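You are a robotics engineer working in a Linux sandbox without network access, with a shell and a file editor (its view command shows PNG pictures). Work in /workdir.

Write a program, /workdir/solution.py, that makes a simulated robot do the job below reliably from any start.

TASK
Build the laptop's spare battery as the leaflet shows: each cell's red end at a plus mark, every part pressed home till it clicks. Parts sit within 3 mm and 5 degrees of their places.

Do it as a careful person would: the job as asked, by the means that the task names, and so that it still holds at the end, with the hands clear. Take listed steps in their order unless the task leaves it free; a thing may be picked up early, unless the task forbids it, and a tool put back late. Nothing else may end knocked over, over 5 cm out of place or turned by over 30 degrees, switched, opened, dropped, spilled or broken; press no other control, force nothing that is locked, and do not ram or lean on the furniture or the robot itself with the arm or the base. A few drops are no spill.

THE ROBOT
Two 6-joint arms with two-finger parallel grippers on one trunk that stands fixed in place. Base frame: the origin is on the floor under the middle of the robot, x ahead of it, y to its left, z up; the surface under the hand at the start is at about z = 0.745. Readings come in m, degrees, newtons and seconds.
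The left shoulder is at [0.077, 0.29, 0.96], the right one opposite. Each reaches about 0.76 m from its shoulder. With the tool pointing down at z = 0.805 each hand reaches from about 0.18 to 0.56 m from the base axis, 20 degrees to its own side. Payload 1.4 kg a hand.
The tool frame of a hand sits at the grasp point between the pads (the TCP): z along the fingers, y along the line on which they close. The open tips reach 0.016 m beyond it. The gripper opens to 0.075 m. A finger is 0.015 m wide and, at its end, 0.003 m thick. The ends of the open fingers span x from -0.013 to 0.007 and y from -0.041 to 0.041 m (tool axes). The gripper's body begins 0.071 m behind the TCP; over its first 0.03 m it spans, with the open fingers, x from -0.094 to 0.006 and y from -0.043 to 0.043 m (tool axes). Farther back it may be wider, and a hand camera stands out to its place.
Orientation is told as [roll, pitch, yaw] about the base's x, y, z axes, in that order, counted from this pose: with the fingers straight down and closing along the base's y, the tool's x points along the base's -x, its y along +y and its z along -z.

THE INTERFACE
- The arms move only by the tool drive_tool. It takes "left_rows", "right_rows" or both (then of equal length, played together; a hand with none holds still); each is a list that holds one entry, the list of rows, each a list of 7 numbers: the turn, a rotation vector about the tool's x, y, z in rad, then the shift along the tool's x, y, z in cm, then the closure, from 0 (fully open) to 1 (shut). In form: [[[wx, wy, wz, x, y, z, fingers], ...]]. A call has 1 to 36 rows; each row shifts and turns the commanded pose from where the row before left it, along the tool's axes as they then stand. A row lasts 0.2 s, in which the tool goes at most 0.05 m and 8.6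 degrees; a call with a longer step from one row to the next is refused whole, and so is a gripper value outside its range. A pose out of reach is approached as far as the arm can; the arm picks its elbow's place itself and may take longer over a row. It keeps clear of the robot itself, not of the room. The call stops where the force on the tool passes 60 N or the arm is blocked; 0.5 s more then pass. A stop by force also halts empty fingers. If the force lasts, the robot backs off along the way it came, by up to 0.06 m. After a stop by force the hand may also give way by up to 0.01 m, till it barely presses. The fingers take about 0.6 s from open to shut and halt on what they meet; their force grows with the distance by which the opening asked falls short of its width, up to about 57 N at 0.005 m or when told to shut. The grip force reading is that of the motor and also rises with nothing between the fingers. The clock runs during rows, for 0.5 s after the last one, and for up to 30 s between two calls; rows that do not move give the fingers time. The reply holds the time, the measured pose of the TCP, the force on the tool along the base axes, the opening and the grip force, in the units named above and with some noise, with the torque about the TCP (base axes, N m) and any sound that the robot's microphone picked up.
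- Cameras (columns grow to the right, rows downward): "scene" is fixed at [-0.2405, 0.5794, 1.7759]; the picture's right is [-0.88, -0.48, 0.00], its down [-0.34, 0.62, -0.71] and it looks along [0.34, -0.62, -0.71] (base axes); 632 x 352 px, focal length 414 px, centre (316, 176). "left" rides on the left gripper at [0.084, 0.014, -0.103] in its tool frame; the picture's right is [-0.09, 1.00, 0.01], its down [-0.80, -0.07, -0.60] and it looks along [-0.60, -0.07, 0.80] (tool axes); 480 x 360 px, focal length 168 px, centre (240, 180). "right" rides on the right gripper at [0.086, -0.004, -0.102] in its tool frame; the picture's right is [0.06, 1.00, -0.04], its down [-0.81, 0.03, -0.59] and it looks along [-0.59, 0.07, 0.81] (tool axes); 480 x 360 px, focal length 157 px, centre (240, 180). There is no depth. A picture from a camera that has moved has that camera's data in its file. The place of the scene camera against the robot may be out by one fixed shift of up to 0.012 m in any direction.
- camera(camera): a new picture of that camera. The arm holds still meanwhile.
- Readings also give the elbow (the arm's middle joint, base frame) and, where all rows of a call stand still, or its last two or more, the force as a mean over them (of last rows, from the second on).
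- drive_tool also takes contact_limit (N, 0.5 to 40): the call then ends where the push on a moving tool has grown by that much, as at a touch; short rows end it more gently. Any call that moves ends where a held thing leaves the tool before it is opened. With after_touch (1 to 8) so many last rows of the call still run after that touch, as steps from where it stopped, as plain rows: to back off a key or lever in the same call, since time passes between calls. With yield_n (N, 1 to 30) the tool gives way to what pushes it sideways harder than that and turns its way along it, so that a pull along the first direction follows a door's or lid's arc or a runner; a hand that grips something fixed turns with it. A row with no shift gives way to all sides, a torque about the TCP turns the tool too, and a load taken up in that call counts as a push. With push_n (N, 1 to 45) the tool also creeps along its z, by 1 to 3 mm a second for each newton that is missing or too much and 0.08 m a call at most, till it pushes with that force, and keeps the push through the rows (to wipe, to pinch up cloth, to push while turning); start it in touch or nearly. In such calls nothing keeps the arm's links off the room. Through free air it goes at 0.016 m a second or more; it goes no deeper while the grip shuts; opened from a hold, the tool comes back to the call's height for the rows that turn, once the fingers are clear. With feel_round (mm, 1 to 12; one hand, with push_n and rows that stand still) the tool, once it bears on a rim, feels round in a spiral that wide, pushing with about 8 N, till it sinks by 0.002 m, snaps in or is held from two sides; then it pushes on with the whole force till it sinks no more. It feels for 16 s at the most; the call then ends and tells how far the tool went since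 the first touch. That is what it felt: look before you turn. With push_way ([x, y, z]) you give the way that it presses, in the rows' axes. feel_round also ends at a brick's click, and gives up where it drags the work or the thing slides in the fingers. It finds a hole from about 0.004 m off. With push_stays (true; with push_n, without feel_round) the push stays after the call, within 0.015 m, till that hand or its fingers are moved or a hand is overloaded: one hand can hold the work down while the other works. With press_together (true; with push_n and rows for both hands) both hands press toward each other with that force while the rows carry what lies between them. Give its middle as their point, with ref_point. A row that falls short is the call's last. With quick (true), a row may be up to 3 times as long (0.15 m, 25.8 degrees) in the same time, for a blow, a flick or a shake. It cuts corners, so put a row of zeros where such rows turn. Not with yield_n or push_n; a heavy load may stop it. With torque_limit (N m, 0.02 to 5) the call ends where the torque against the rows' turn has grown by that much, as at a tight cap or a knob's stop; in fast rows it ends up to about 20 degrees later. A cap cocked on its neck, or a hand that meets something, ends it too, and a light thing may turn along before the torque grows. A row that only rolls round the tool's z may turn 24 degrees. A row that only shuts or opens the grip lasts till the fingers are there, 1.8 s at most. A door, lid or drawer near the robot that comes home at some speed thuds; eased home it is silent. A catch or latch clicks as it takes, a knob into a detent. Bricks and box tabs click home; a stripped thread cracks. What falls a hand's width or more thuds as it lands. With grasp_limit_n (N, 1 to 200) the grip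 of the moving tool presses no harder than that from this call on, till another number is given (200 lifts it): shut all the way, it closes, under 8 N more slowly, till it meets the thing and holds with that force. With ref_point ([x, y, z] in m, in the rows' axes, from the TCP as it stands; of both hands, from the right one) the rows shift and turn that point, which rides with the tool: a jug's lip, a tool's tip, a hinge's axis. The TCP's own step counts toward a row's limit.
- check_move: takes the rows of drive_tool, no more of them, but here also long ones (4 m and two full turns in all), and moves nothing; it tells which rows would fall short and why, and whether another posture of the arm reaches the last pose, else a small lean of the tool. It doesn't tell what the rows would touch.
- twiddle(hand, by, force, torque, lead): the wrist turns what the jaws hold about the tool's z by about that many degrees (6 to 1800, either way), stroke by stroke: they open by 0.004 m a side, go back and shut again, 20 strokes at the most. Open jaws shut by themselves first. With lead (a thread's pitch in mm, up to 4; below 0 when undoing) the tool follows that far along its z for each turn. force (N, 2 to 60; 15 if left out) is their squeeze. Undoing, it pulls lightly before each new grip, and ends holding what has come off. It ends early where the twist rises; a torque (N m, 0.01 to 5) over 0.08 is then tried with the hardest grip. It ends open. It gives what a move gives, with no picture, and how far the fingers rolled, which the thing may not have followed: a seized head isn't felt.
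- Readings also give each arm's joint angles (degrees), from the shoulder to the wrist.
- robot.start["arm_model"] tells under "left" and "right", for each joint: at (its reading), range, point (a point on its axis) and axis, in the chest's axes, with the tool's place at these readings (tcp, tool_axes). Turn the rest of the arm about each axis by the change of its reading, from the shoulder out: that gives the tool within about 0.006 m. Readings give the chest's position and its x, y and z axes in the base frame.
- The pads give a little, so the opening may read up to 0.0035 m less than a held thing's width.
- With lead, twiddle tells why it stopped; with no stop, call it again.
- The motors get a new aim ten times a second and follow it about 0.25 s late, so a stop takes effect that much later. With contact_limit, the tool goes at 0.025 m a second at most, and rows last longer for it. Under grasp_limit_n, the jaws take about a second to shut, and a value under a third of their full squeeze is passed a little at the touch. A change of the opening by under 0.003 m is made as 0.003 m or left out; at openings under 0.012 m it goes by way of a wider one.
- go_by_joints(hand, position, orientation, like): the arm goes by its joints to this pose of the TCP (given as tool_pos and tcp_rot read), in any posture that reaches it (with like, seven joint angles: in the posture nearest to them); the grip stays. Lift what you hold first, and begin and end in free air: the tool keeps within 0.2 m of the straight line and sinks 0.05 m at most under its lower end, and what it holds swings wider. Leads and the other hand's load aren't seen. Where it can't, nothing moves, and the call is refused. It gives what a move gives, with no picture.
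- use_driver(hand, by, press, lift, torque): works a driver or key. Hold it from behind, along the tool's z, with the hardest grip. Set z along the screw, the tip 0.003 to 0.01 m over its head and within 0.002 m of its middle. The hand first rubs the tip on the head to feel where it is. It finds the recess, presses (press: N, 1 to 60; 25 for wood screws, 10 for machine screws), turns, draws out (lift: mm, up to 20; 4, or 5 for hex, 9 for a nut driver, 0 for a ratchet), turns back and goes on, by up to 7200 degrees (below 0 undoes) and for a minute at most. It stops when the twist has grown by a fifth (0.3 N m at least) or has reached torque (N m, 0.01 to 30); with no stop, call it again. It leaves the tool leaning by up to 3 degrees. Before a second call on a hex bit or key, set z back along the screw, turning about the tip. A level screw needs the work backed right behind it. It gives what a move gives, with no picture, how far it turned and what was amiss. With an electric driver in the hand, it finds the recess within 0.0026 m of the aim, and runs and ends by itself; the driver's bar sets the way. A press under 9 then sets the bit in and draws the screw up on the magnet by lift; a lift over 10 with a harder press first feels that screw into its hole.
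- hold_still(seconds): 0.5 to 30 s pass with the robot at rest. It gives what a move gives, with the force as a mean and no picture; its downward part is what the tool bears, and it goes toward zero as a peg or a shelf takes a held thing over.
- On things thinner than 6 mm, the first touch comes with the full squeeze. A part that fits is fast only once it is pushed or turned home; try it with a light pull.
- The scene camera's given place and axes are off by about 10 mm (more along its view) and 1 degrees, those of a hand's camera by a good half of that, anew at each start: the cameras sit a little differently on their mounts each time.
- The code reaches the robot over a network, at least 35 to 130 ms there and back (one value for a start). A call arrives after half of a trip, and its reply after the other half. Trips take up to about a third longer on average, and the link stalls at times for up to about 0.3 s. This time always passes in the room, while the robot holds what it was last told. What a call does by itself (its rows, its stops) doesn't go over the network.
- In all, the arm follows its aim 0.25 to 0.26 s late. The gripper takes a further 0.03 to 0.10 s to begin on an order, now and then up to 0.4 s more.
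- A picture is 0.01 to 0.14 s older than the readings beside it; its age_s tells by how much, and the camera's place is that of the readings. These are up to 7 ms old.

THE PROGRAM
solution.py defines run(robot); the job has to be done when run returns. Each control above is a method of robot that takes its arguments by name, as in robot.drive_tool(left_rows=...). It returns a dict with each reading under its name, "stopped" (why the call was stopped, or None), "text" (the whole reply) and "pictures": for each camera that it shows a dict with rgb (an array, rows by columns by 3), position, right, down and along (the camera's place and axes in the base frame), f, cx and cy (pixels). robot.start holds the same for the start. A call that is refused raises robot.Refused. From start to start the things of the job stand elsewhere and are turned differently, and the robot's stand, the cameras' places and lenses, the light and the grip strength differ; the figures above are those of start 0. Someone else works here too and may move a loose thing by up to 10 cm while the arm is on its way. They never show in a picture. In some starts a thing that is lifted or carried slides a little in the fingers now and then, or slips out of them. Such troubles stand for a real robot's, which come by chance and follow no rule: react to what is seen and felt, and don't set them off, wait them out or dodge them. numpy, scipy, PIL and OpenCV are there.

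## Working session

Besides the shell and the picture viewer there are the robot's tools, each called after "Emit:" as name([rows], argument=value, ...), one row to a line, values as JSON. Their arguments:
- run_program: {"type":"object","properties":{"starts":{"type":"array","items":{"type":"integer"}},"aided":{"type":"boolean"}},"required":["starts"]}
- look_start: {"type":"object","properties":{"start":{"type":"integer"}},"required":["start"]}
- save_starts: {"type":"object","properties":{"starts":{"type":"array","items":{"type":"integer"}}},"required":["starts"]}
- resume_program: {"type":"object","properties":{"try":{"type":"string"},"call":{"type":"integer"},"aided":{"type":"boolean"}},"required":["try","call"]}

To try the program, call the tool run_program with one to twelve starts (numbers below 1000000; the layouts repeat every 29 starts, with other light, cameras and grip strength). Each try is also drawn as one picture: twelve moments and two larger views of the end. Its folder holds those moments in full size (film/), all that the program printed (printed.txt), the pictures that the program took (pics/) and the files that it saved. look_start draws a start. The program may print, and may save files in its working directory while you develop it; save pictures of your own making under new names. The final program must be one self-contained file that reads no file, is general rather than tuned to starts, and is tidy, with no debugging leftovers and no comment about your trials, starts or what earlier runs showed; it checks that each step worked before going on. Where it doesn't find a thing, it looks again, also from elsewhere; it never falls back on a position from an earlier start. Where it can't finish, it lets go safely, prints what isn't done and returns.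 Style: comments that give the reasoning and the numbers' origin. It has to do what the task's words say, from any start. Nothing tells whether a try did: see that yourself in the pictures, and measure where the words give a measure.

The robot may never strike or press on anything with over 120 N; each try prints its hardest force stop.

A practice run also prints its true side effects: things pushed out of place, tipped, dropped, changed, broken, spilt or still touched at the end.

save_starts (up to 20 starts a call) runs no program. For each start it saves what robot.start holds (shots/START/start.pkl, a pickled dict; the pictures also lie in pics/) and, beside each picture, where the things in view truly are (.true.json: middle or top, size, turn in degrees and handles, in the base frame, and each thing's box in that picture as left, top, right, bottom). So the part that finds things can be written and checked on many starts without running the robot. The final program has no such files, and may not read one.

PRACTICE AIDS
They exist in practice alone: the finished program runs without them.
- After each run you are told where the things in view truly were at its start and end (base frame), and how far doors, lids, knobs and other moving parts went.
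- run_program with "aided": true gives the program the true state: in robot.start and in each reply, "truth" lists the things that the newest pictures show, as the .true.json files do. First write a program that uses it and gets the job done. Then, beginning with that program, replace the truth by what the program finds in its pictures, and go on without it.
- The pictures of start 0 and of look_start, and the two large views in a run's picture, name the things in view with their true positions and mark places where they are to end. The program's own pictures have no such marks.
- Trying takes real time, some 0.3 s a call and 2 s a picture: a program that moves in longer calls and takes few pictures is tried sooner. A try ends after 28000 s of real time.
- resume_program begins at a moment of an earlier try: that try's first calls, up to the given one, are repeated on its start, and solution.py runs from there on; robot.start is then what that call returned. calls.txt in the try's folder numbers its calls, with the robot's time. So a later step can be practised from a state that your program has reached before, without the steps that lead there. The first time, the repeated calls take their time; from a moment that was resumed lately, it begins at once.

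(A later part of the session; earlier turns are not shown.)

```bash
cd /workdir && ls . src dev runs && wc -l src/* && cat src/10_geometry.py src/20_shapes.py
```

```text
.:
__pycache__
dev
pics
runs
shots
solution.py
src
start0
v

dev:
aid.py
base.py
build.sh
c.py
cal.pkl
e1.py
e2.py
e3.py
e4.py
e5.py
e6.py
ed.py
fing.pkl
fitm.py
kin.py
lib.py
mont.py
sh.pkl
show.py
t1.py
t2.py
t3.py
t4.py
t5.py
t6.py
t7.py
t8.py
t9.py
tr.py
trk.py
wrap.py
x1.py
x2.py

runs:
002_start0
003_start0
004_start0
004_start3
004_start6
004_start7
005_start7
006_start0
006_start3
007_start0
008_start0
008_start6
009_start6
010_start6
011_start0
012_start0
013_start0
014_start0
014_start3
014_start8

src:
10_geometry.py
20_shapes.py
30_vision.py
40_model.py
50_arm.py
60_find.py
70_job.py
  104 src/10_geometry.py
  115 src/20_shapes.py
  192 src/30_vision.py
  145 src/40_model.py
  134 src/50_arm.py
   99 src/60_find.py
  234 src/70_job.py
 1023 total
"""Builds the six-cell laptop battery: two rows of cells, guard board, connector, lid.

The pockets leave about 0.5 mm of play, while the hands lie millimetres and degrees from where
they are read.  So the program first calibrates both arms against what the hand cameras see, then
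places every part by fitting its outline and the shell's in one picture, and leaves the last
fraction of a millimetre to touch.  A part counts as done when it has clicked and is seen seated.

Poses are 4 x 4 matrices in the base frame, in metres and radians; shapes are given in mm.
"""
import itertools

import cv2
import numpy as np
from scipy.spatial import ConvexHull
from scipy.spatial.transform import Rotation

MM = 1e-3
DEG = np.pi / 180
X, Y, Z = np.eye(3)
norm = np.linalg.norm


class Trouble(Exception):
    """A step did not work out."""


# ---------------------------------------------------------------- geometry

def skew(v):
    return np.array([[0, -v[2], v[1]], [v[2], 0, -v[0]], [-v[1], v[0], 0]])


def frame(axes, origin):
    pose = np.eye(4)
    pose[:3, :3], pose[:3, 3] = axes, origin
    return pose


def shift(by):
    return frame(np.eye(3), by)


def turn(vector):
    """The turn by a rotation vector, as a pose."""
    angle, k = norm(vector) + 1e-12, skew(vector)
    return frame(np.eye(3) + np.sin(angle) / angle * k + (1 - np.cos(angle)) / angle**2 * k @ k, 0)


def inverse(pose):
    return frame(pose[:3, :3].T, -pose[:3, :3].T @ pose[:3, 3])


def carry(pose, points):
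    return np.asarray(points) @ pose[:3, :3].T + pose[:3, 3]


def turned(pose, vector):
    """The pose turned about its own origin by a rotation vector in base axes."""
    return frame(turn(vector)[:3, :3] @ pose[:3, :3], pose[:3, 3])


def stepped(pose, step):
    """The pose after a small step (turn, then shift) in its own axes."""
    return pose @ frame(turn(step[:3])[:3, :3], step[3:])


def step_between(a, b):
    change = inverse(a) @ b
    return np.r_[Rotation.from_matrix(change[:3, :3]).as_rotvec(), change[:3, 3]]


def adjoint(pose):
    """Takes a small step in the pose's axes to the same motion in its parent's."""
    axes = pose[:3, :3]
    return np.block([[axes, np.zeros((3, 3))], [skew(pose[:3, 3]) @ axes, axes]])


def doubt(pose, degrees, millimetres, axes=np.eye(4)):
    """Covariance of a step of the pose, from standard deviations about and along the given axes."""
    root = np.kron(np.eye(2), pose[:3, :3].T @ axes[:3, :3])
    root = root * np.r_[np.ones(3) * degrees * DEG, np.ones(3) * millimetres * MM]
    return root @ root.T


def heading(vector):
    return np.arctan2(vector[1], vector[0])


def wrapped(angle):
    return (angle + np.pi) % (2 * np.pi) - np.pi


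def apart(a, b):
    """Level distance between two poses."""
    return norm(a[:2, 3] - b[:2, 3])


def raised(pose, millimetres):
    return shift(Z * millimetres * MM) @ pose


FINGERS_DOWN = frame(np.diag([-1, 1, -1]), 0)  # the tool at roll = pitch = yaw = 0


# ---------------------------------------------------------------- shapes
# All sizes were measured in close-up pictures and hold for a shell 248 mm long.  The whole kit
# is larger or smaller by one common factor, which the calibration finds.

# Each material has a key: the direction in RGB along which it stands out from those listed
# before it.  Keys of coloured materials nearly sum to zero, so shadows hardly affect them.  The
# can mirrors the room and may have any colour.
GROUND, CAN, BLACK, FINGER, TAB, WHITE, CREAM, SLOT, GREEN, GOLD, PURPLE, RED = range(12)
KEYS = np.array([(0, 0, 0), (0, 0, 0), (-.6, -1, -.75), (-1, -1, -1), (1, 1, 1), (1, 1, 1),
                 (1, .2, .3), (-1, -1, -1), (-1, 1, -.8), (1, .3, 0), (.5, -1, .6), (1, -.6, -.6)])
KEYS /= norm(KEYS, axis=1, keepdims=True) + 1e-12

TAB_X = -122.6 + 69.2 * np.arange(4)  # the contact tabs; a cell lies between two of them
ROW_Y = 12.57
CELL_RADIUS = 9.1


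def block(xs, ys, zs, material):
    return np.array(list(itertools.product(xs, ys, zs)), float), material


def about(middle, half):
    return middle - half, middle + half


def rod(xs, radius, material):
    angles = np.arange(24) * 15 * DEG
    return np.array([(x, radius * np.cos(a), radius * np.sin(a)) for x in xs for a in angles]), material


def cell_bays():
    """Middles of the cells' bays in the shell, in the leaflet's order: the far row comes first."""
    return [((a + b) / 2, y) for y in (ROW_Y, -ROW_Y) for a, b in zip(TAB_X, TAB_X[1:])]


def shell_solids(plus_ends=(1,) * 6):
    """Origin under its middle, x toward the connector.  plus_ends: where each bay's plus mark is."""
    wall, across, end = (0, 11), (-24, 24), TAB_X[3]
    black = [((-124, 124), (-24.9, 24.9), (0, 2.4)), ((-124, end), (-3.15, 3.15), wall),
             ((105.2, 107.7), across, wall), ((86.4, 105.2), (-20.4, 20.4), (0, 5.5)),
             ((122.6, 124), (-11.4, 11.4), (0, 4.7))]
    black += [(about(x, 1.5), across, wall) for x in TAB_X]
    for xs, inner in (((-124, end), 22), ((end, 107.7), 20.4), ((107.7, 124), 11.4)):
        black += [(xs, (side * inner, side * 24.9), wall) for side in (1, -1)]
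    solids = [block(*sizes, BLACK) for sizes in black]
    solids += [block(about(x, 1.6), about(y, 5.9), (11, 16.2), TAB) for x in TAB_X for y in (ROW_Y, -ROW_Y)]
    for (x, y), way in zip(cell_bays(), plus_ends):
        solids += [block(about(x + 24 * way, 6.2), about(y, 1.5), (2, 2.45), RED),
                   block(about(x + 24 * way, 1.5), about(y, 6.2), (2, 2.45), RED),
                   block(about(x - 25 * way, 5.2), about(y, 1.5), (2, 2.45), WHITE)]
    return solids


def cell_solids():
    """The parts have their origins in their middles, and the shell's axes once they are seated."""
    return [rod((-32.5, 22.3), CELL_RADIUS, PURPLE), rod((22.3, 32.5), CELL_RADIUS, RED)]


def guard_solids():
    pads = [block(about(x, 1), about(y, 1.4), (-6, -5.5), GOLD) for x, y in ((-2, 15), (2, 16))]
    return [block((-9, 9), (-20, 20), (-7.5, -5.8), GREEN), block((-6.5, 6.5), (-11, 11), (-5.8, 7.5), CAN), *pads]


def connector_solids():
    slots = [block((1, 7.2), about(y, .5), (-3, 8.9), SLOT) for y in 3 * np.arange(-2.5, 3)]
    return [block((-7.15, 7.15), (-11, 11), (-8.85, 8.85), CREAM), *slots]


def lid_solids():
    arrow = [(x, y, z) for x, y in ((99.3, 9.4), (99.3, -9.4), (118.4, 0)) for z in (8, 8.8)]
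    return [block((-126.75, 126.75), (-27.65, 27.65), (-8.7, 8.7), BLACK),
            block((-86, 25.8), (-18.5, 18.5), (8, 8.8), WHITE), (np.array(arrow), WHITE)]


# Sections of a finger in tool axes: z, x of the edge toward the camera, thickness, x of the other edge.
FINGER_SECTIONS = [(16, 4.1, 1.8, -4.1), (12.6, 8.1, 2, -7.5), (3.6, 6.8, 4.6, -15.7), (-8.4, 6.2, 6.9, -23.4),
                   (-22.4, 7.8, 10.8, -32.3), (-36.4, 7.1, 17.5, -41.2), (-50.4, 7.4, 23, -49.6)]


def finger_solids(opening):
    solids = []
    for side in (1, -1):
        rings = [[(near + 1, 0, z), (near, thick, z), (far + 1, 1.5, z), (far, 0, z)]
                 for z, near, thick, far in FINGER_SECTIONS]
        rings = (np.array(rings) + Y * opening / MM / 2) * (1, side, 1)
        solids += [(np.vstack(pair), FINGER) for pair in zip(rings, rings[1:])]
    return solids


class Shape:
    """A union of convex solids, with sample points every `gap` mm along their edges."""

    def __init__(self, solids, scale=1., gap=1.):
        self.solids, points, along, normals = [], [], [], []
        for corners, material in solids:
            hull = ConvexHull(corners)
            planes = hull.equations.round(5) + 0.
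            self.solids.append((np.unique(planes, axis=0) * (1, 1, 1, scale * MM), corners * scale * MM, material))
            for (i, k), j in np.ndenumerate(hull.neighbors):
                a, b = corners[np.delete(hull.simplices[i], k)]
                if j > i and planes[i, :3] @ planes[j, :3] < .9999 and norm(b - a) > 1.5:
                    count = max(1, int(norm(b - a) / gap))
                    points += [a + (b - a) * (n + .5) / count for n in range(count)]
                    along += [(b - a) / norm(b - a)] * count
                    normals += [planes[[i, j], :3]] * count
        self.points, self.along, self.normals = np.array(points) * scale * MM, np.array(along), np.array(normals)
        self.low, self.high = self.points.min(0), self.points.max(0)
        self.corners = np.array(list(itertools.product(*zip(self.low, self.high))))
        self.scale, self.gap = scale, gap * MM

    def distance(self, points):
        """About how far the nearest of the points (in the shape's frame) lies outside."""
        return min((points @ planes[:, :3].T + planes[:, 3]).max(1).min() for planes, _, _ in self.solids)
```

```bash
cd /workdir && cat src/30_vision.py src/40_model.py
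```

```text
# ---------------------------------------------------------------- fitting shapes to pictures

class View:
    """One picture of a hand camera, with the arm's state when it was taken."""

    def __init__(self, arm, picture):
        self.arm, self.joints, self.play = arm, arm.joints, arm.play
        self.rgb, self.focal = picture['rgb'].astype('f4'), picture['f']
        self.centre = np.array([picture['cx'], picture['cy']]) - .5
        self.fingers = Shape(finger_solids(arm.opening))
        self.place()

    def place(self):
        """Take the poses of tool and camera from the arm's present calibration."""
        self.tool = self.arm.model.true_pose(self.joints, self.play)
        self.camera = self.tool @ self.arm.model.mount
        self.inward = inverse(self.camera)

    def pixels(self, points):
        seen = carry(self.inward, points)
        return seen[..., :2] / np.maximum(seen[..., 2:], MM) * self.focal + self.centre

    def rays(self, pixels):
        """Base directions through the pixels, of unit depth."""
        return (pixels - self.centre) / self.focal @ self.camera[:3, :2].T + self.camera[:3, 2]

    def inside(self, pixels):
        return (abs(pixels - self.centre) < self.centre - 4).all(-1)

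    def colours(self, pixels, image=None):
        """Interpolated colours at a 2-D array of pixels."""
        return cv2.remap(self.rgb if image is None else image, pixels.astype('f4'), None,
                         cv2.INTER_LINEAR, borderMode=cv2.BORDER_REPLICATE)

    def trace(self, scene, pixels):
        """Depth, material, normal and owner of what the pixels show of the (shape, pose) list."""
        flat = pixels.reshape(-1, 2)
        rays, (columns, rows) = self.rays(flat), flat.T.copy()
        depth, normal = np.full(len(flat), 9.), np.zeros((len(flat), 3))
        material, owner = np.full(len(flat), GROUND), np.full(len(flat), -1)
        for number, (shape, pose) in enumerate([*scene, (self.fingers, self.tool)]):
            eye = carry(inverse(pose), self.camera[:3, 3])
            for planes, corners, stuff in shape.solids:
                box = self.pixels(carry(pose, corners))
                low, high = box.min(0), box.max(0)
                i = np.flatnonzero((columns > low[0]) & (columns < high[0]) & (rows > low[1]) & (rows < high[1]))
                if len(i):
                    normals = planes[:, :3] @ pose[:3, :3].T
                    slope = rays[i] @ normals.T + 1e-12
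                    meets = -(planes[:, :3] @ eye + planes[:, 3]) / slope
                    entries = np.where(slope < 0, meets, 0)
                    entry = entries.max(1)
                    hit = (entry > 0) & (entry < np.minimum(np.where(slope > 0, meets, 9).min(1), depth[i]))
                    i = i[hit]
                    depth[i], material[i], owner[i] = entry[hit], stuff, number
                    normal[i] = normals[entries[hit].argmax(1)]
        return [a.reshape(pixels.shape[:-1] + a.shape[1:]) for a in (depth, material, normal, owner)]


class Outline:
    """The edge points of a shape that a view should show, and how the colour changes across each."""

    def __init__(self, view, shape, pose, others=()):
        self.view, self.pose = view, pose
        eye = carry(inverse(pose), view.camera[:3, 3])
        facing = np.einsum('nkj,nj->nk', shape.normals, eye - shape.points) > 0
        smooth = (shape.normals[:, 0] * shape.normals[:, 1]).sum(1) > .9
        pixels = view.pixels(carry(pose, shape.points))
        keep = facing.any(1) & ~(smooth & facing.all(1)) & view.inside(pixels)
        points, pixels = shape.points[keep], pixels[keep]
        along = view.pixels(carry(pose, points + shape.along[keep] * shape.gap)) - pixels
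        spacing = norm(along, axis=1) + 1e-9
        across = along[:, ::-1] * (-1, 1) / spacing[:, None]

        # An edge is of use if nothing hides it and no other edge runs within 1.5 px of it.
        probes = pixels + np.array([-1.5, -.15, .15, 1.5])[:, None, None] * across
        depth, material, normal, owner = view.trace([(shape, pose), *others], probes)
        alike = np.where(material[1:] == GROUND, 1, (normal[1:] * normal[:-1]).sum(2)) * (material[1:] == material[:-1])
        keep = (alike[0] > .5) & (alike[1] < .9) & (alike[2] > .5) & (owner[1:3] == 0).any(0)
        keep &= depth[1:3].min(0) > carry(view.inward @ pose, points)[:, 2] - 3 * MM

        # At a fold of the shell the upward face is the brighter; a fold of can or connector may go either way.
        before, after = material[1], material[2]
        change = KEYS[np.maximum(before, after)] * np.sign(after - before)[:, None]
        rise = normal[2, :, 2] - normal[1, :, 2]
        shaded = (before == after) & np.isin(before, (BLACK, TAB)) & (abs(rise) > .5)
        change[shaded] = KEYS[WHITE] * np.sign(rise[shaded, None])
        keep &= (before != after) | shaded | np.isin(before, (CAN, CREAM))
        keep &= (np.minimum(before, after) != BLACK) | (np.maximum(before, after) != FINGER)
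        self.points, self.pixels, self.across, self.change = points[keep], pixels[keep], across[keep], change[keep]
        self.weight = np.minimum(1, spacing[keep])  # no more than one vote to a pixel
        self.signed = self.change.any(1)
        self.usable = self.weight.sum() > 12

    def strength(self, slope):
        """How much colour slopes (..., point, RGB) look like the expected edges."""
        return np.where(self.signed, (slope * self.change).sum(-1), .6 * norm(slope, axis=-1))

    def scores(self, steps):
        """How well the picture bears the outline out after each of the steps, up to 1."""
        moved = self.points @ Rotation.from_rotvec(steps[:, :3]).as_matrix().transpose(0, 2, 1) + steps[:, None, 3:]
        pixels = self.view.pixels(carry(self.pose, moved))
        sides = [self.view.colours(pixels + side * self.across) for side in (1.5, -1.5)]
        strength = self.strength(sides[0] - sides[1])
        return strength / (abs(strength) + 15) @ self.weight / self.weight.sum()

    def thin_out(self, count):
        keep = np.random.default_rng(0).permutation(len(self.points))[:count]
        for name in ('points', 'pixels', 'across', 'change', 'weight', 'signed'):
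            setattr(self, name, getattr(self, name)[keep])

    def edges(self, reach):
        """The picture's edge within `reach` px of each point, to a fraction of a pixel, and its weight."""
        offsets = np.arange(-reach - 1.5, reach + 1.6, .5)
        line = self.pixels + offsets[:, None, None] * self.across
        profile = np.mean([self.view.colours(line + k * self.across[:, ::-1] * (1, -1)) for k in (-.8, 0, .8)], 0)
        slope = self.strength((profile[4:] + profile[3:-1] - profile[1:-3] - profile[:-4]) / 2)
        left, peak, right, offsets = slope[:-2], slope[1:-1], slope[2:], offsets[3:-3]
        merit = (peak > left) * (peak >= right) * (peak > 3) * np.sqrt(abs(peak))
        merit = merit * np.exp(-.7 * (offsets[:, None] / reach)**2)
        best = merit.argmax(0), np.arange(len(self.points))
        left, peak, right = left[best], peak[best], right[best]
        offset = offsets[best[0]] + np.clip(.25 * (left - right) / np.minimum(left - 2 * peak + right, -1e-6), -1, 1)
        return self.pixels + offset[:, None] * self.across, np.clip(peak / 20, 0, 1) * (merit[best] > 0) * self.weight


def seek(view, shape, pose, cov, others=(), tries=1500):
    """Coarse match: sample poses from the doubt, then ever closer round the best.  Gives (score, pose)."""
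    outline = Outline(view, shape, pose, others)
    if not outline.usable:
        return 0, pose
    outline.thin_out(160)
    random, root, best = np.random.default_rng(0), np.linalg.cholesky(cov), np.zeros((1, 6))
    for width, count in ((1, tries), (.35, tries // 3), (.15, tries // 4), (.06, tries // 6)):
        draws = np.vstack([best, best[np.arange(count) % len(best)] + width * random.normal(size=(count, 6))])
        scores = outline.scores(draws @ root.T) - .002 * (draws**2).sum(1)
        best = draws[np.argsort(-scores)[:6]]
    return scores.max(), stepped(pose, root @ best[0])


class Fit:
    """Fine match: the pose that lays the outline on the picture's edges, given a guess and its doubt.

    `share` is the part of the outline that was found, `information` what the picture alone tells.
    """

    EDGE_ERROR = 1.2  # px; edges are found to 0.3 px, but some 15 neighbours share each error

    def __init__(self, view, shape, guess, cov, others=(), first=None, reaches=(4, 3, 2, 1.5)):
        self.pose = guess if first is None else first
        self.share, self.cov, self.information = 0, cov, np.zeros((6, 6))
        trust = np.linalg.inv(cov)
        for reach in reaches:
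            outline = Outline(view, shape, self.pose, others)
            if not outline.usable:
                return
            edges, weight = outline.edges(reach)
            for _ in range(4):
                local = view.inward @ self.pose
                seen = carry(local, outline.points)
                miss = ((edges - view.pixels(carry(self.pose, outline.points))) * outline.across).sum(1)
                pull = np.c_[outline.across, -(outline.across * seen[:, :2]).sum(1) / seen[:, 2]]
                pull = pull * view.focal / seen[:, 2:] @ local[:3, :3]
                slope = np.c_[np.cross(outline.points, pull), pull]
                weighted = slope.T * weight / (1 + (miss / (.3 * reach))**2) / self.EDGE_ERROR**2
                self.information = weighted @ slope
                self.cov = np.linalg.inv(self.information + trust)
                self.pose = stepped(self.pose, self.cov @ (weighted @ miss + trust @ step_between(self.pose, guess)))
        self.share = outline.weight[(weight > 0) & (abs(miss) < .8)].sum() / outline.weight.sum()


def marks_match(view, shape, pose, mark, base, others=()):
    """Correlation of the picture with the marks (slots, pads, label) that the pose puts on the base material."""
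    box = view.pixels(carry(pose, shape.corners))
    low, high = np.clip([box.min(0), box.max(0) + 1], 0, 2 * view.centre).astype(int)
    if (high - low).min() < 4:
        return 0
    fine = np.dstack(np.meshgrid(*[np.arange(2 * a, 2 * b) / 2 - .25 for a, b in zip(low, high)]))
    _, material, normal, owner = view.trace([(shape, pose), *others], fine)
    expected = cv2.GaussianBlur(((material == mark) & (owner == 0)).astype('f4'), (0, 0), 1.5)
    seen = np.log(view.colours(fine) + 15) @ KEYS[mark]
    pairs = [np.zeros((2, 1))]
    for axis in pose[:3, :3].T:  # each face has its own brightness
        face = (abs(normal @ axis) > .9) & np.isin(material, (mark, base)) & (owner == 0)
        face = cv2.morphologyEx(face.astype('u1'), cv2.MORPH_CLOSE, np.ones((3, 3)))
        face = cv2.erode(face, np.ones((5, 5)), borderValue=0) > 0
        if face.any():
            pairs.append([a[face] - a[face].mean() for a in (expected, seen)])
    expected, seen = np.hstack(pairs)
    return expected @ seen / (norm(expected) + .5) / (norm(seen) + 1e-6)


# ---------------------------------------------------------------- arm model and calibration

class ArmModel:
    """Kinematics of one arm (lengths and ranges from its arm_model), with the errors of its readings."""

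    LIMITS = np.array([(-148, 173), (-88, 118), (25, 175), (-88, 88), (2, 178), (-118, 118)]) * DEG
    UPPER_ARM, FOREARM, ELBOW_KINK = .264, np.hypot(.06, .245), np.arctan2(.06, .245)
    # The unknown errors: the camera's mount (turn, shift), the joints' zeros, the sag of joints 4
    # and 5 per metre of the hand's overhang, and the play in joint 1.  Their usual values and spreads:
    USUAL = np.r_[np.zeros(12), 6 * DEG, 7 * DEG, -.1 * DEG]
    SPREAD = np.r_[[.4 * DEG] * 3, 3 * MM, 3 * MM, 6 * MM, np.array([1, .5, .5, 2.5, 2.5, 2.5, 3, 3, .07]) * DEG]

    def __init__(self, sign, told_mount):
        self.sign, self.told_mount, self.errors = sign, told_mount, self.USUAL.copy()
        self.base = np.array([.06, .3 * sign, .96])
        self.pivots = self.base + [(0, 0, 0), (.02, 0, 0), (.02, 0, .264), (-.04, 0, .509), (-.04, 0, .583), (-.04, 0, .583)]
        self.axes = np.array([-sign * Z, Y, Y, Y, -sign * X, Y])
        self.tool = frame(np.c_[X, sign * Z, -sign * Y], self.base + (.004, -.1664 * sign, .583))

    @property
    def mount(self):
        return stepped(self.told_mount, self.errors[:6])

    def forward(self, joints):
        """The tool's pose, and each joint's screw axis in the base frame."""
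        pose, screws = np.eye(4), []
        for pivot, axis, angle in zip(self.pivots, self.axes, joints):
            way = pose[:3, :3] @ axis
            screws.append([*way, *skew(carry(pose, pivot)) @ way])
            link = turn(axis * angle)
            link[:3, 3] = pivot - link[:3, :3] @ pivot
            pose = pose @ link
        return pose @ self.tool, np.array(screws).T

    def backward(self, pose):
        """The joint angles for a tool pose, elbow up; out of reach they lie beyond the limits."""
        wrist = carry(pose, (-.044, 0, -.1664)) - self.base
        swing = heading(wrist)
        x, y, z = (turn(-swing * Z) @ pose)[:3, :3].T
        pitch = np.arctan2(z[0], z[2]) % (2 * np.pi)
        fifth = np.array([np.cos(pitch), 0, -np.sin(pitch)])  # the axis of joint 5
        out, up = norm(wrist[:2]) - .02 - .074 * np.sin(pitch), wrist[2] - .074 * np.cos(pitch)
        a, b = self.UPPER_ARM, self.FOREARM
        bend = np.arccos(np.clip((out**2 + up**2 - a**2 - b**2) / (2 * a * b), -1, 1))
        shoulder = np.arctan2(out, up) - np.arctan2(b * np.sin(bend), a + b * np.cos(bend))
        elbow = bend + self.ELBOW_KINK
        return np.array([-self.sign * swing, shoulder, elbow, pitch - shoulder - elbow,
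                         np.arccos(np.clip(-self.sign * z[1], -1, 1)), np.arctan2(self.sign * y @ fifth, x @ fifth)])

    def error_terms(self, joints, play):
        """How each joint's true angle depends on the errors other than the mount's."""
        pose, screws = self.forward(joints)
        weight_at = carry(pose, (-.034, 0, -.123))  # about the middle of the hand's mass
        overhang = -(np.cross(screws[:3].T, weight_at)[:, 2] + screws[5])
        return np.c_[np.eye(6), np.diag(overhang)[:, 3:5], np.eye(6)[0] * play]

    def true_pose(self, joints, play):
        return self.forward(joints + self.error_terms(joints, play) @ self.errors[6:])[0]

    def joints_for(self, pose):
        """What the joints have to read for the tool to be truly at the pose."""
        joints = self.backward(pose)
        return joints - self.error_terms(joints - self.errors[6:12], 0) @ self.errors[6:]

    def margin(self, pose):
        """Degrees left to the nearest joint limit."""
        joints = self.backward(pose) - self.errors[6:12]
        return np.minimum(joints - self.LIMITS[:, 0], self.LIMITS[:, 1] - joints).min() / DEG

    def camera_slopes(self, view):
        """The motion of the view's camera, in the base frame, for a unit of each error."""
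        terms = self.error_terms(view.joints, view.play)
        return np.c_[adjoint(view.camera), self.forward(view.joints + terms @ self.errors[6:])[1] @ terms]


class Calibration:
    """Least squares over both arms' errors, the kit's scale, the board's height and the things seen.

    A thing at rest has to come out at the same place from whichever side and posture it is seen.
    """

    def __init__(self, models):
        self.models, self.scale, self.board = models, 1., .757  # the board is 12 mm thick, the table at 0.745
        self.sightings, self.finger_fits = [], {}

    def add(self, view, thing, fit):
        local = view.inward @ fit.pose
        local[:3, 3] /= thing.shape.scale
        self.sightings.append((view, thing, local, fit.information))

    def add_fingers(self, view, fit):
        self.finger_fits[view.arm.model] = view.inward @ fit.pose, fit.information

    def equations(self):
        """Yields (miss, its weight, its slopes by unknown, whether it may be plain wrong)."""
        yield np.array([self.scale - 1]), np.eye(1) / .05**2, {'scale': np.eye(1)}, False
        yield np.array([self.board - .757]), np.eye(1) / .01**2, {'board': np.eye(1)}, False
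        for model in self.models:
            yield model.errors - model.USUAL, np.diag(model.SPREAD**-2), {model: np.eye(15)}, False
        for model, (local, information) in self.finger_fits.items():
            slopes = {model: np.c_[adjoint(model.mount), np.zeros((6, 9))]}
            loose = np.linalg.inv(information + np.eye(6)) + doubt(np.eye(4), .3, .1)
            yield step_between(np.eye(4), model.mount @ local), np.linalg.inv(loose), slopes, False
        for view, thing, local, information in self.sightings:
            seen = view.camera @ frame(local[:3, :3], local[:3, 3] * self.scale)
            by_arm = adjoint(inverse(thing.pose)) @ view.arm.model.camera_slopes(view)
            slopes = {view.arm.model: by_arm, thing: -np.eye(6),
                      'scale': np.r_[0, 0, 0, local[:3, :3].T @ local[:3, 3]][:, None]}
            jitter = by_arm[:, 6:12] * .06 * DEG  # what the model leaves unexplained in each joint
            loose = np.linalg.inv(information + np.eye(6)) + jitter @ jitter.T
            yield step_between(thing.pose, seen), np.linalg.inv(loose), slopes, True
        for thing in self.things():  # most things lie level on the board, a few on its rails
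            up, foot = thing.pose[2, :3], thing.shape.low[2] / thing.shape.scale
            yield up[:2], np.eye(2) / (.3 * DEG)**2, {thing: np.c_[skew(up)[:2], np.zeros((2, 3))]}, True
            slopes = {thing: np.r_[0, 0, 0, up][None], 'board': -np.eye(1), 'scale': np.eye(1) * foot}
            spread = (4 if thing.kind == 'shell' else .4) * MM
            yield np.array([thing.pose[2, 3] + foot * self.scale - self.board]), np.eye(1) / spread**2, slopes, True

    def things(self):
        return list(dict.fromkeys(thing for _, thing, _, _ in self.sightings))

    def solve(self, rounds=3):
        sizes = {'scale': 1, 'board': 1, **{model: 15 for model in self.models}, **{t: 6 for t in self.things()}}
        ends = np.cumsum(list(sizes.values()))
        where = {key: slice(end - size, end) for (key, size), end in zip(sizes.items(), ends)}
        for _ in range(rounds):
            normal, pull = np.zeros((ends[-1], ends[-1])), np.zeros(ends[-1])
            for miss, weight, slopes, fallible in self.equations():
                slope = np.zeros((len(miss), ends[-1]))
                for key, part in slopes.items():
                    slope[:, where[key]] = part
                weight = weight / (1 + fallible * (miss @ weight @ miss) / (3 * len(miss)))
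                normal += slope.T @ weight @ slope
                pull -= slope.T @ weight @ miss
            step = np.linalg.solve(normal, pull)
            self.scale += step[0]
            self.board += step[1]
            for model in self.models:
                model.errors += step[where[model]]
            for thing in self.things():
                thing.pose = stepped(thing.pose, step[where[thing]])
            for view in {view for view, _, _, _ in self.sightings}:
                view.place()
```

```bash
cd /workdir && cat src/50_arm.py src/60_find.py
```

```text
# ---------------------------------------------------------------- moving an arm

OPEN = .075


def hand_points(opening):
    """Points in tool axes that outline the fingers, the gripper's body and the camera."""
    fingers = [(x, side * (opening / MM / 2 + y), z) for z, near, thick, far in FINGER_SECTIONS
               for x, y in ((near, 0), (near, thick), ((near + far) / 2, thick / 2), (far, 0)) for side in (1, -1)]
    body = block((-94, 6), (-45, 45), (-71,), FINGER)[0]
    camera = block((60, 115), (-35, 35), (-125, -85), FINGER)[0]
    return np.vstack([fingers, body, camera]) * MM


class Arm:
    """Drives one arm to true poses.  Rows add up on the commanded pose, so that is tracked here."""

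    def __init__(self, robot, side):
        self.robot, self.side, self.sign = robot, side, 1 if side == 'left' else -1
        self.command = self.read_pose(robot.start)
        self.model = ArmModel(self.sign, inverse(self.command) @ self.told_camera(robot.start['pictures'][side]))
        self.joints, self.play, self.closure = self.model.backward(self.command), 0., 0.
        self.clicks, self.held, self.hold, self.parked = 0, None, None, False
        self.read(robot.start)

    def read_pose(self, reply):
        axes = Rotation.from_euler('xyz', reply[self.side + '_tcp_rot'], degrees=True).as_matrix()
        return frame(axes, reply[self.side + '_tool_pos']) @ FINGERS_DOWN

    @staticmethod
    def told_camera(picture):
        axes = Rotation.from_matrix(np.c_[picture['right'], picture['down'], picture['along']])
        return frame(axes.as_matrix(), picture['position'])

    def follow(self, reading):
        joints = self.model.backward(reading)
        self.play = np.clip(self.play + (joints[0] - self.joints[0]) / (.12 * DEG), -1, 1)
        self.reading, self.joints = reading, joints

    def read(self, reply):
        self.follow(self.read_pose(reply))
        self.opening = reply[self.side + '_grip_width']
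        self.force = np.array(reply[self.side + '_contact_force'])
        self.clicks += any(sound in str(reply.get('heard')) for sound in ('snap', 'click'))

    @property
    def pose(self):
        return self.model.true_pose(self.joints, self.play)

    def look(self):
        picture = self.robot.camera(camera=self.side)['pictures'][self.side]
        self.follow(self.told_camera(picture) @ inverse(self.model.told_mount))
        return View(self, picture)

    def drive(self, commands, **options):
        """Play commanded poses, one to a row.  Gives the reason if the robot stopped early."""
        for first in range(0, len(commands), 36):
            poses = [self.command, *commands[first:first + 36]]
            rows = [[*(step_between(a, b) * (1, 1, 1, 100, 100, 100)).tolist(), self.closure]
                    for a, b in zip(poses, poses[1:])]
            reply = self.robot.drive_tool(**{self.side + '_rows': [rows]}, **options)
            self.read(reply)
            self.command = poses[-1]
            stopped = reply['stopped'] or ('out of reach' if 'short by' in reply['text'] else None)
            if stopped or 'push_n' in options:
                kept_axes = np.allclose(poses[0][:3, :3], poses[-1][:3, :3], atol=.01)
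                self.command = frame((poses[-1] if kept_axes else self.reading)[:3, :3], self.reading[:3, 3])
                return stopped
        return None

    def run(self, command, pace, rest=0, **options):
        """Take the command along a straight line, `pace` metres to a row."""
        step = step_between(self.command, command)
        count = int(max(norm(step[:3]) / (8 * DEG), norm(step[3:]) / pace)) + 1
        shares = np.minimum(1, np.arange(1, count + rest + 1) / count)
        return self.drive([stepped(self.command, step * share) for share in shares], **options)

    def line(self, goal, pace=.015, **options):
        return self.run(self.model.forward(self.model.joints_for(goal))[0], pace, **options)

    def nudge(self, by, twist=np.zeros(3), pace=.004, **options):
        """Shift and turn from the present command, in base axes."""
        return self.run(shift(by) @ turned(self.command, twist), pace, **options)

    def steer(self, goal, gain=.8, **options):
        """One closed-loop step: the joints' friction leaves the tool millimetres off its command."""
        pose = self.pose
        twist, by = step_between(pose, goal).reshape(2, 3) @ pose[:3, :3].T
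        return self.nudge(by * (gain, gain, 1), twist * gain, **options)

    def descend(self, goal, heights):
        """Come down on the goal in steps; going one way, the joints stay on one side of their friction."""
        for height in heights:
            self.steer(shift(Z * height * MM) @ goal)

    def withdraw(self, millimetres):
        """Rise until the tool has truly risen: after a push the command lies far below it."""
        top = self.pose[2, 3] + millimetres * MM
        for _ in range(12):
            if top - self.pose[2, 3] > 2 * MM:
                self.nudge(Z * max(top - self.pose[2, 3], 4 * MM), pace=.008)

    def swing(self, goal, room):
        """Go through free air on an arc round the shoulder, so that the wrist turns the way it can.

        Where `room(pose)` falls below zero on the way, the arc is drawn toward the middle of the reach.
        """
        def polar(pose):
            offset = pose[:3, 3] - self.model.base
            yaw = heading(np.cross(pose[:3, 1], Z))
            lean = step_between(turn(yaw * Z), pose @ FINGERS_DOWN)[:3]
            return np.r_[heading(offset), norm(offset[:2]), offset[2], wrapped(yaw - heading(offset)), lean]

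        def on_arc(share, pull):
            around, out, up, yaw, *lean = start + (end - start) * share
            out += pull * min(1, 4 * share, 4 - 4 * share) * (.36 - out)
            return (shift(self.model.base) @ turn(around * Z) @ shift((out, 0, up))
                    @ turn(yaw * Z) @ turn(np.array(lean)) @ FINGERS_DOWN)

        start, end = polar(self.command), polar(self.model.forward(self.model.joints_for(goal))[0])
        arcs = {pull: [on_arc(share, pull) for share in np.linspace(0, 1, 21)] for pull in (0, .3, .6, 1)}
        pull = max(arcs, key=lambda pull: min(0, *map(room, arcs[pull][2:-2])))
        steps = np.array([step_between(a, b) for a, b in zip(arcs[pull], arcs[pull][1:])])
        rows = len(steps) * max(norm(steps[:, :3], axis=1).max() / (7.5 * DEG), norm(steps[:, 3:], axis=1).max() / .035)
        speeds = np.r_[.3, .7, np.ones(int(rows)), .7, .3, 0]
        return self.drive([on_arc(share, pull) for share in np.cumsum(speeds) / speeds.sum()])

    def set_opening(self, opening, **options):
        closure = float(np.clip(1 - opening / OPEN, 0, 1))
        if closure != self.closure:
            self.closure = closure
            self.drive([self.command] * 4, **options)


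# ---------------------------------------------------------------- finding things

SOLIDS = {'shell': shell_solids, 'cell': cell_solids, 'guard board': guard_solids,
          'connector': connector_solids, 'lid': lid_solids}


class Thing:
    """A part of the kit, with its believed pose and the doubt about that."""

    def __init__(self, kind, scale, pose):
        self.kind, self.pose, self.cov = kind, pose, doubt(pose, (1, 1, 3), 3)
        self.reshape(SOLIDS[kind](), scale)

    def reshape(self, solids, scale):
        self.shape = Shape(solids, scale, gap=2. if self.kind in ('shell', 'lid') else 1.)


def features(view):
    """Per pixel: log green, log red, how purple, red and green it is, and 1 where no finger hides it."""
    logs = np.log(view.rgb + 8)
    red, green, blue = (logs - .5 * np.median(logs[::4, ::4], (0, 1))).transpose(2, 0, 1)  # halves the colour cast
    hues = [np.minimum(red, blue) - green - .08, red - np.maximum(green, blue) - .4, green - np.maximum(red, blue)]
    free = np.ones(view.rgb.shape[:2], 'f4')
    for _, corners, _ in view.fingers.solids:
        cv2.fillConvexPoly(free, cv2.convexHull(view.pixels(carry(view.tool, corners)).astype('i4')), 0)
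    free[int(view.pixels(carry(view.tool, -.04 * Z))[1]):] = 0
    free = cv2.erode(free, np.ones((7, 7)))
    return np.dstack([green, red, *np.clip(np.array(hues) * [[[5]], [[3]], [[2]]], 0, 1), free]).astype('f4') * free[..., None]


LIGHT, WARM, PURPLISH, REDDISH, GREENISH = range(5)


def shell_likeness(mean):
    body = mean(LIGHT, (-120, 120), (-22, 22))
    sides = np.minimum(mean(LIGHT, (-120, 120), (30, 46)), mean(LIGHT, (-120, 120), (-46, -30)))
    ends = np.fmin(mean(LIGHT, (132, 150), (-22, 22)), mean(LIGHT, (-150, -132), (-22, 22)))
    return .7 * sides + .3 * ends - body + mean(REDDISH, (-120, 120), (-22, 22))


def lid_likeness(mean):
    label, plain = mean(WARM, (-84, 24), (-16, 16)), mean(WARM, (32, 96), (-24, 24))
    rims = np.fmax(mean(WARM, (-84, 24), (20, 26)), mean(WARM, (-84, 24), (-26, -20)))
    sides = np.fmin(mean(LIGHT, (32, 120), (38, 50)), mean(LIGHT, (32, 120), (-50, -38)))
    dark = np.fmax(np.maximum(plain, rims), mean(WARM, (-122, -92), (-24, 24)))
    return label - dark + .5 * (sides - mean(LIGHT, (32, 96), (-24, 24)))


def cell_likeness(mean):
    body = np.minimum(mean(PURPLISH, (-30, -5), (-7, 7)), mean(PURPLISH, (-5, 20), (-7, 7)))
    beside = mean(PURPLISH, (-30, 20), (12, 16)) + mean(PURPLISH, (-30, 20), (-16, -12))
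    return body * (.4 + .6 * mean(REDDISH, (24, 32), (-6, 6))) - .15 * beside


def spot_likeness(feature, half):
    def likeness(mean):
        near, far = (-half, half), [(half + 8, half + 18), (-half - 18, -half - 8)]
        around = [mean(feature, *box) for side in far for box in ((near, side), (side, near))]
        return mean(feature, near, near) - np.sort(around, 0)[2]
    return likeness


# For each kind: its likeness in a top view, the least that counts, mm to a pixel, the headings
# tried, and the height over the board (mm) at which its look is sharpest.
LOOKS = {'shell': (shell_likeness, .15, 4, range(-120, -59, 4), 9),
         'lid': (lid_likeness, .3, 3, range(0, 360, 5), 18),
         'cell': (cell_likeness, .4, 2.5, range(0, 360, 10), 10),
         'guard board': (spot_likeness(GREENISH, 14), .03, 2, (0,), 2),
         'connector': (spot_likeness(WARM, 8), .1, 2, (0,), 10)}


def sweep(view, kind, board, scale):
    """Likely places of a kind of thing in a top view of the picture, the best first, as level poses."""
    likeness, least, pixel, headings, height = LOOKS[kind]
    image, found = features(view), []
    line = np.arange(-.36, .36, pixel * MM * scale, dtype='f4')
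    grid = np.dstack([*np.meshgrid(line, line), np.zeros((len(line),) * 2, 'f4')])
    ahead = view.camera[:3, 3] + .15 * view.camera[:3, 2]
    for angle in headings:
        plane = shift([*ahead[:2], board + height * MM * scale]) @ turn(angle * DEG * Z)
        pixels = view.pixels(carry(plane, grid))
        top = np.dstack([view.colours(pixels, half) for half in np.split(image, 2, 2)]) * view.inside(pixels)[..., None]

        def mean(feature, xs, ys):
            """The feature's mean over a rectangle (mm) laid at each spot; NaN if it's mostly unseen."""
            size = [max(1, round((b - a) / pixel)) | 1 for a, b in (xs, ys)]
            total, seen = cv2.blur(top[..., feature], size), cv2.blur(top[..., 5], size)
            return np.roll(total / np.where(seen > .5, seen, np.nan), [-round(sum(s) / 2 / pixel) for s in (ys, xs)], (0, 1))

        score = np.nan_to_num(likeness(mean))
        for spot in np.argwhere((score > least) & (score == cv2.dilate(score, np.ones((7, 7))))):
            found.append((score[tuple(spot)], plane @ shift(grid[tuple(spot)])))
    places = []
    for _, pose in sorted(found, key=lambda item: -item[0])[:400]:
        if all(apart(pose, other) > (.05 if kind in ('shell', 'lid') else .016) for other in places):
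            places.append(pose)
    return places
```

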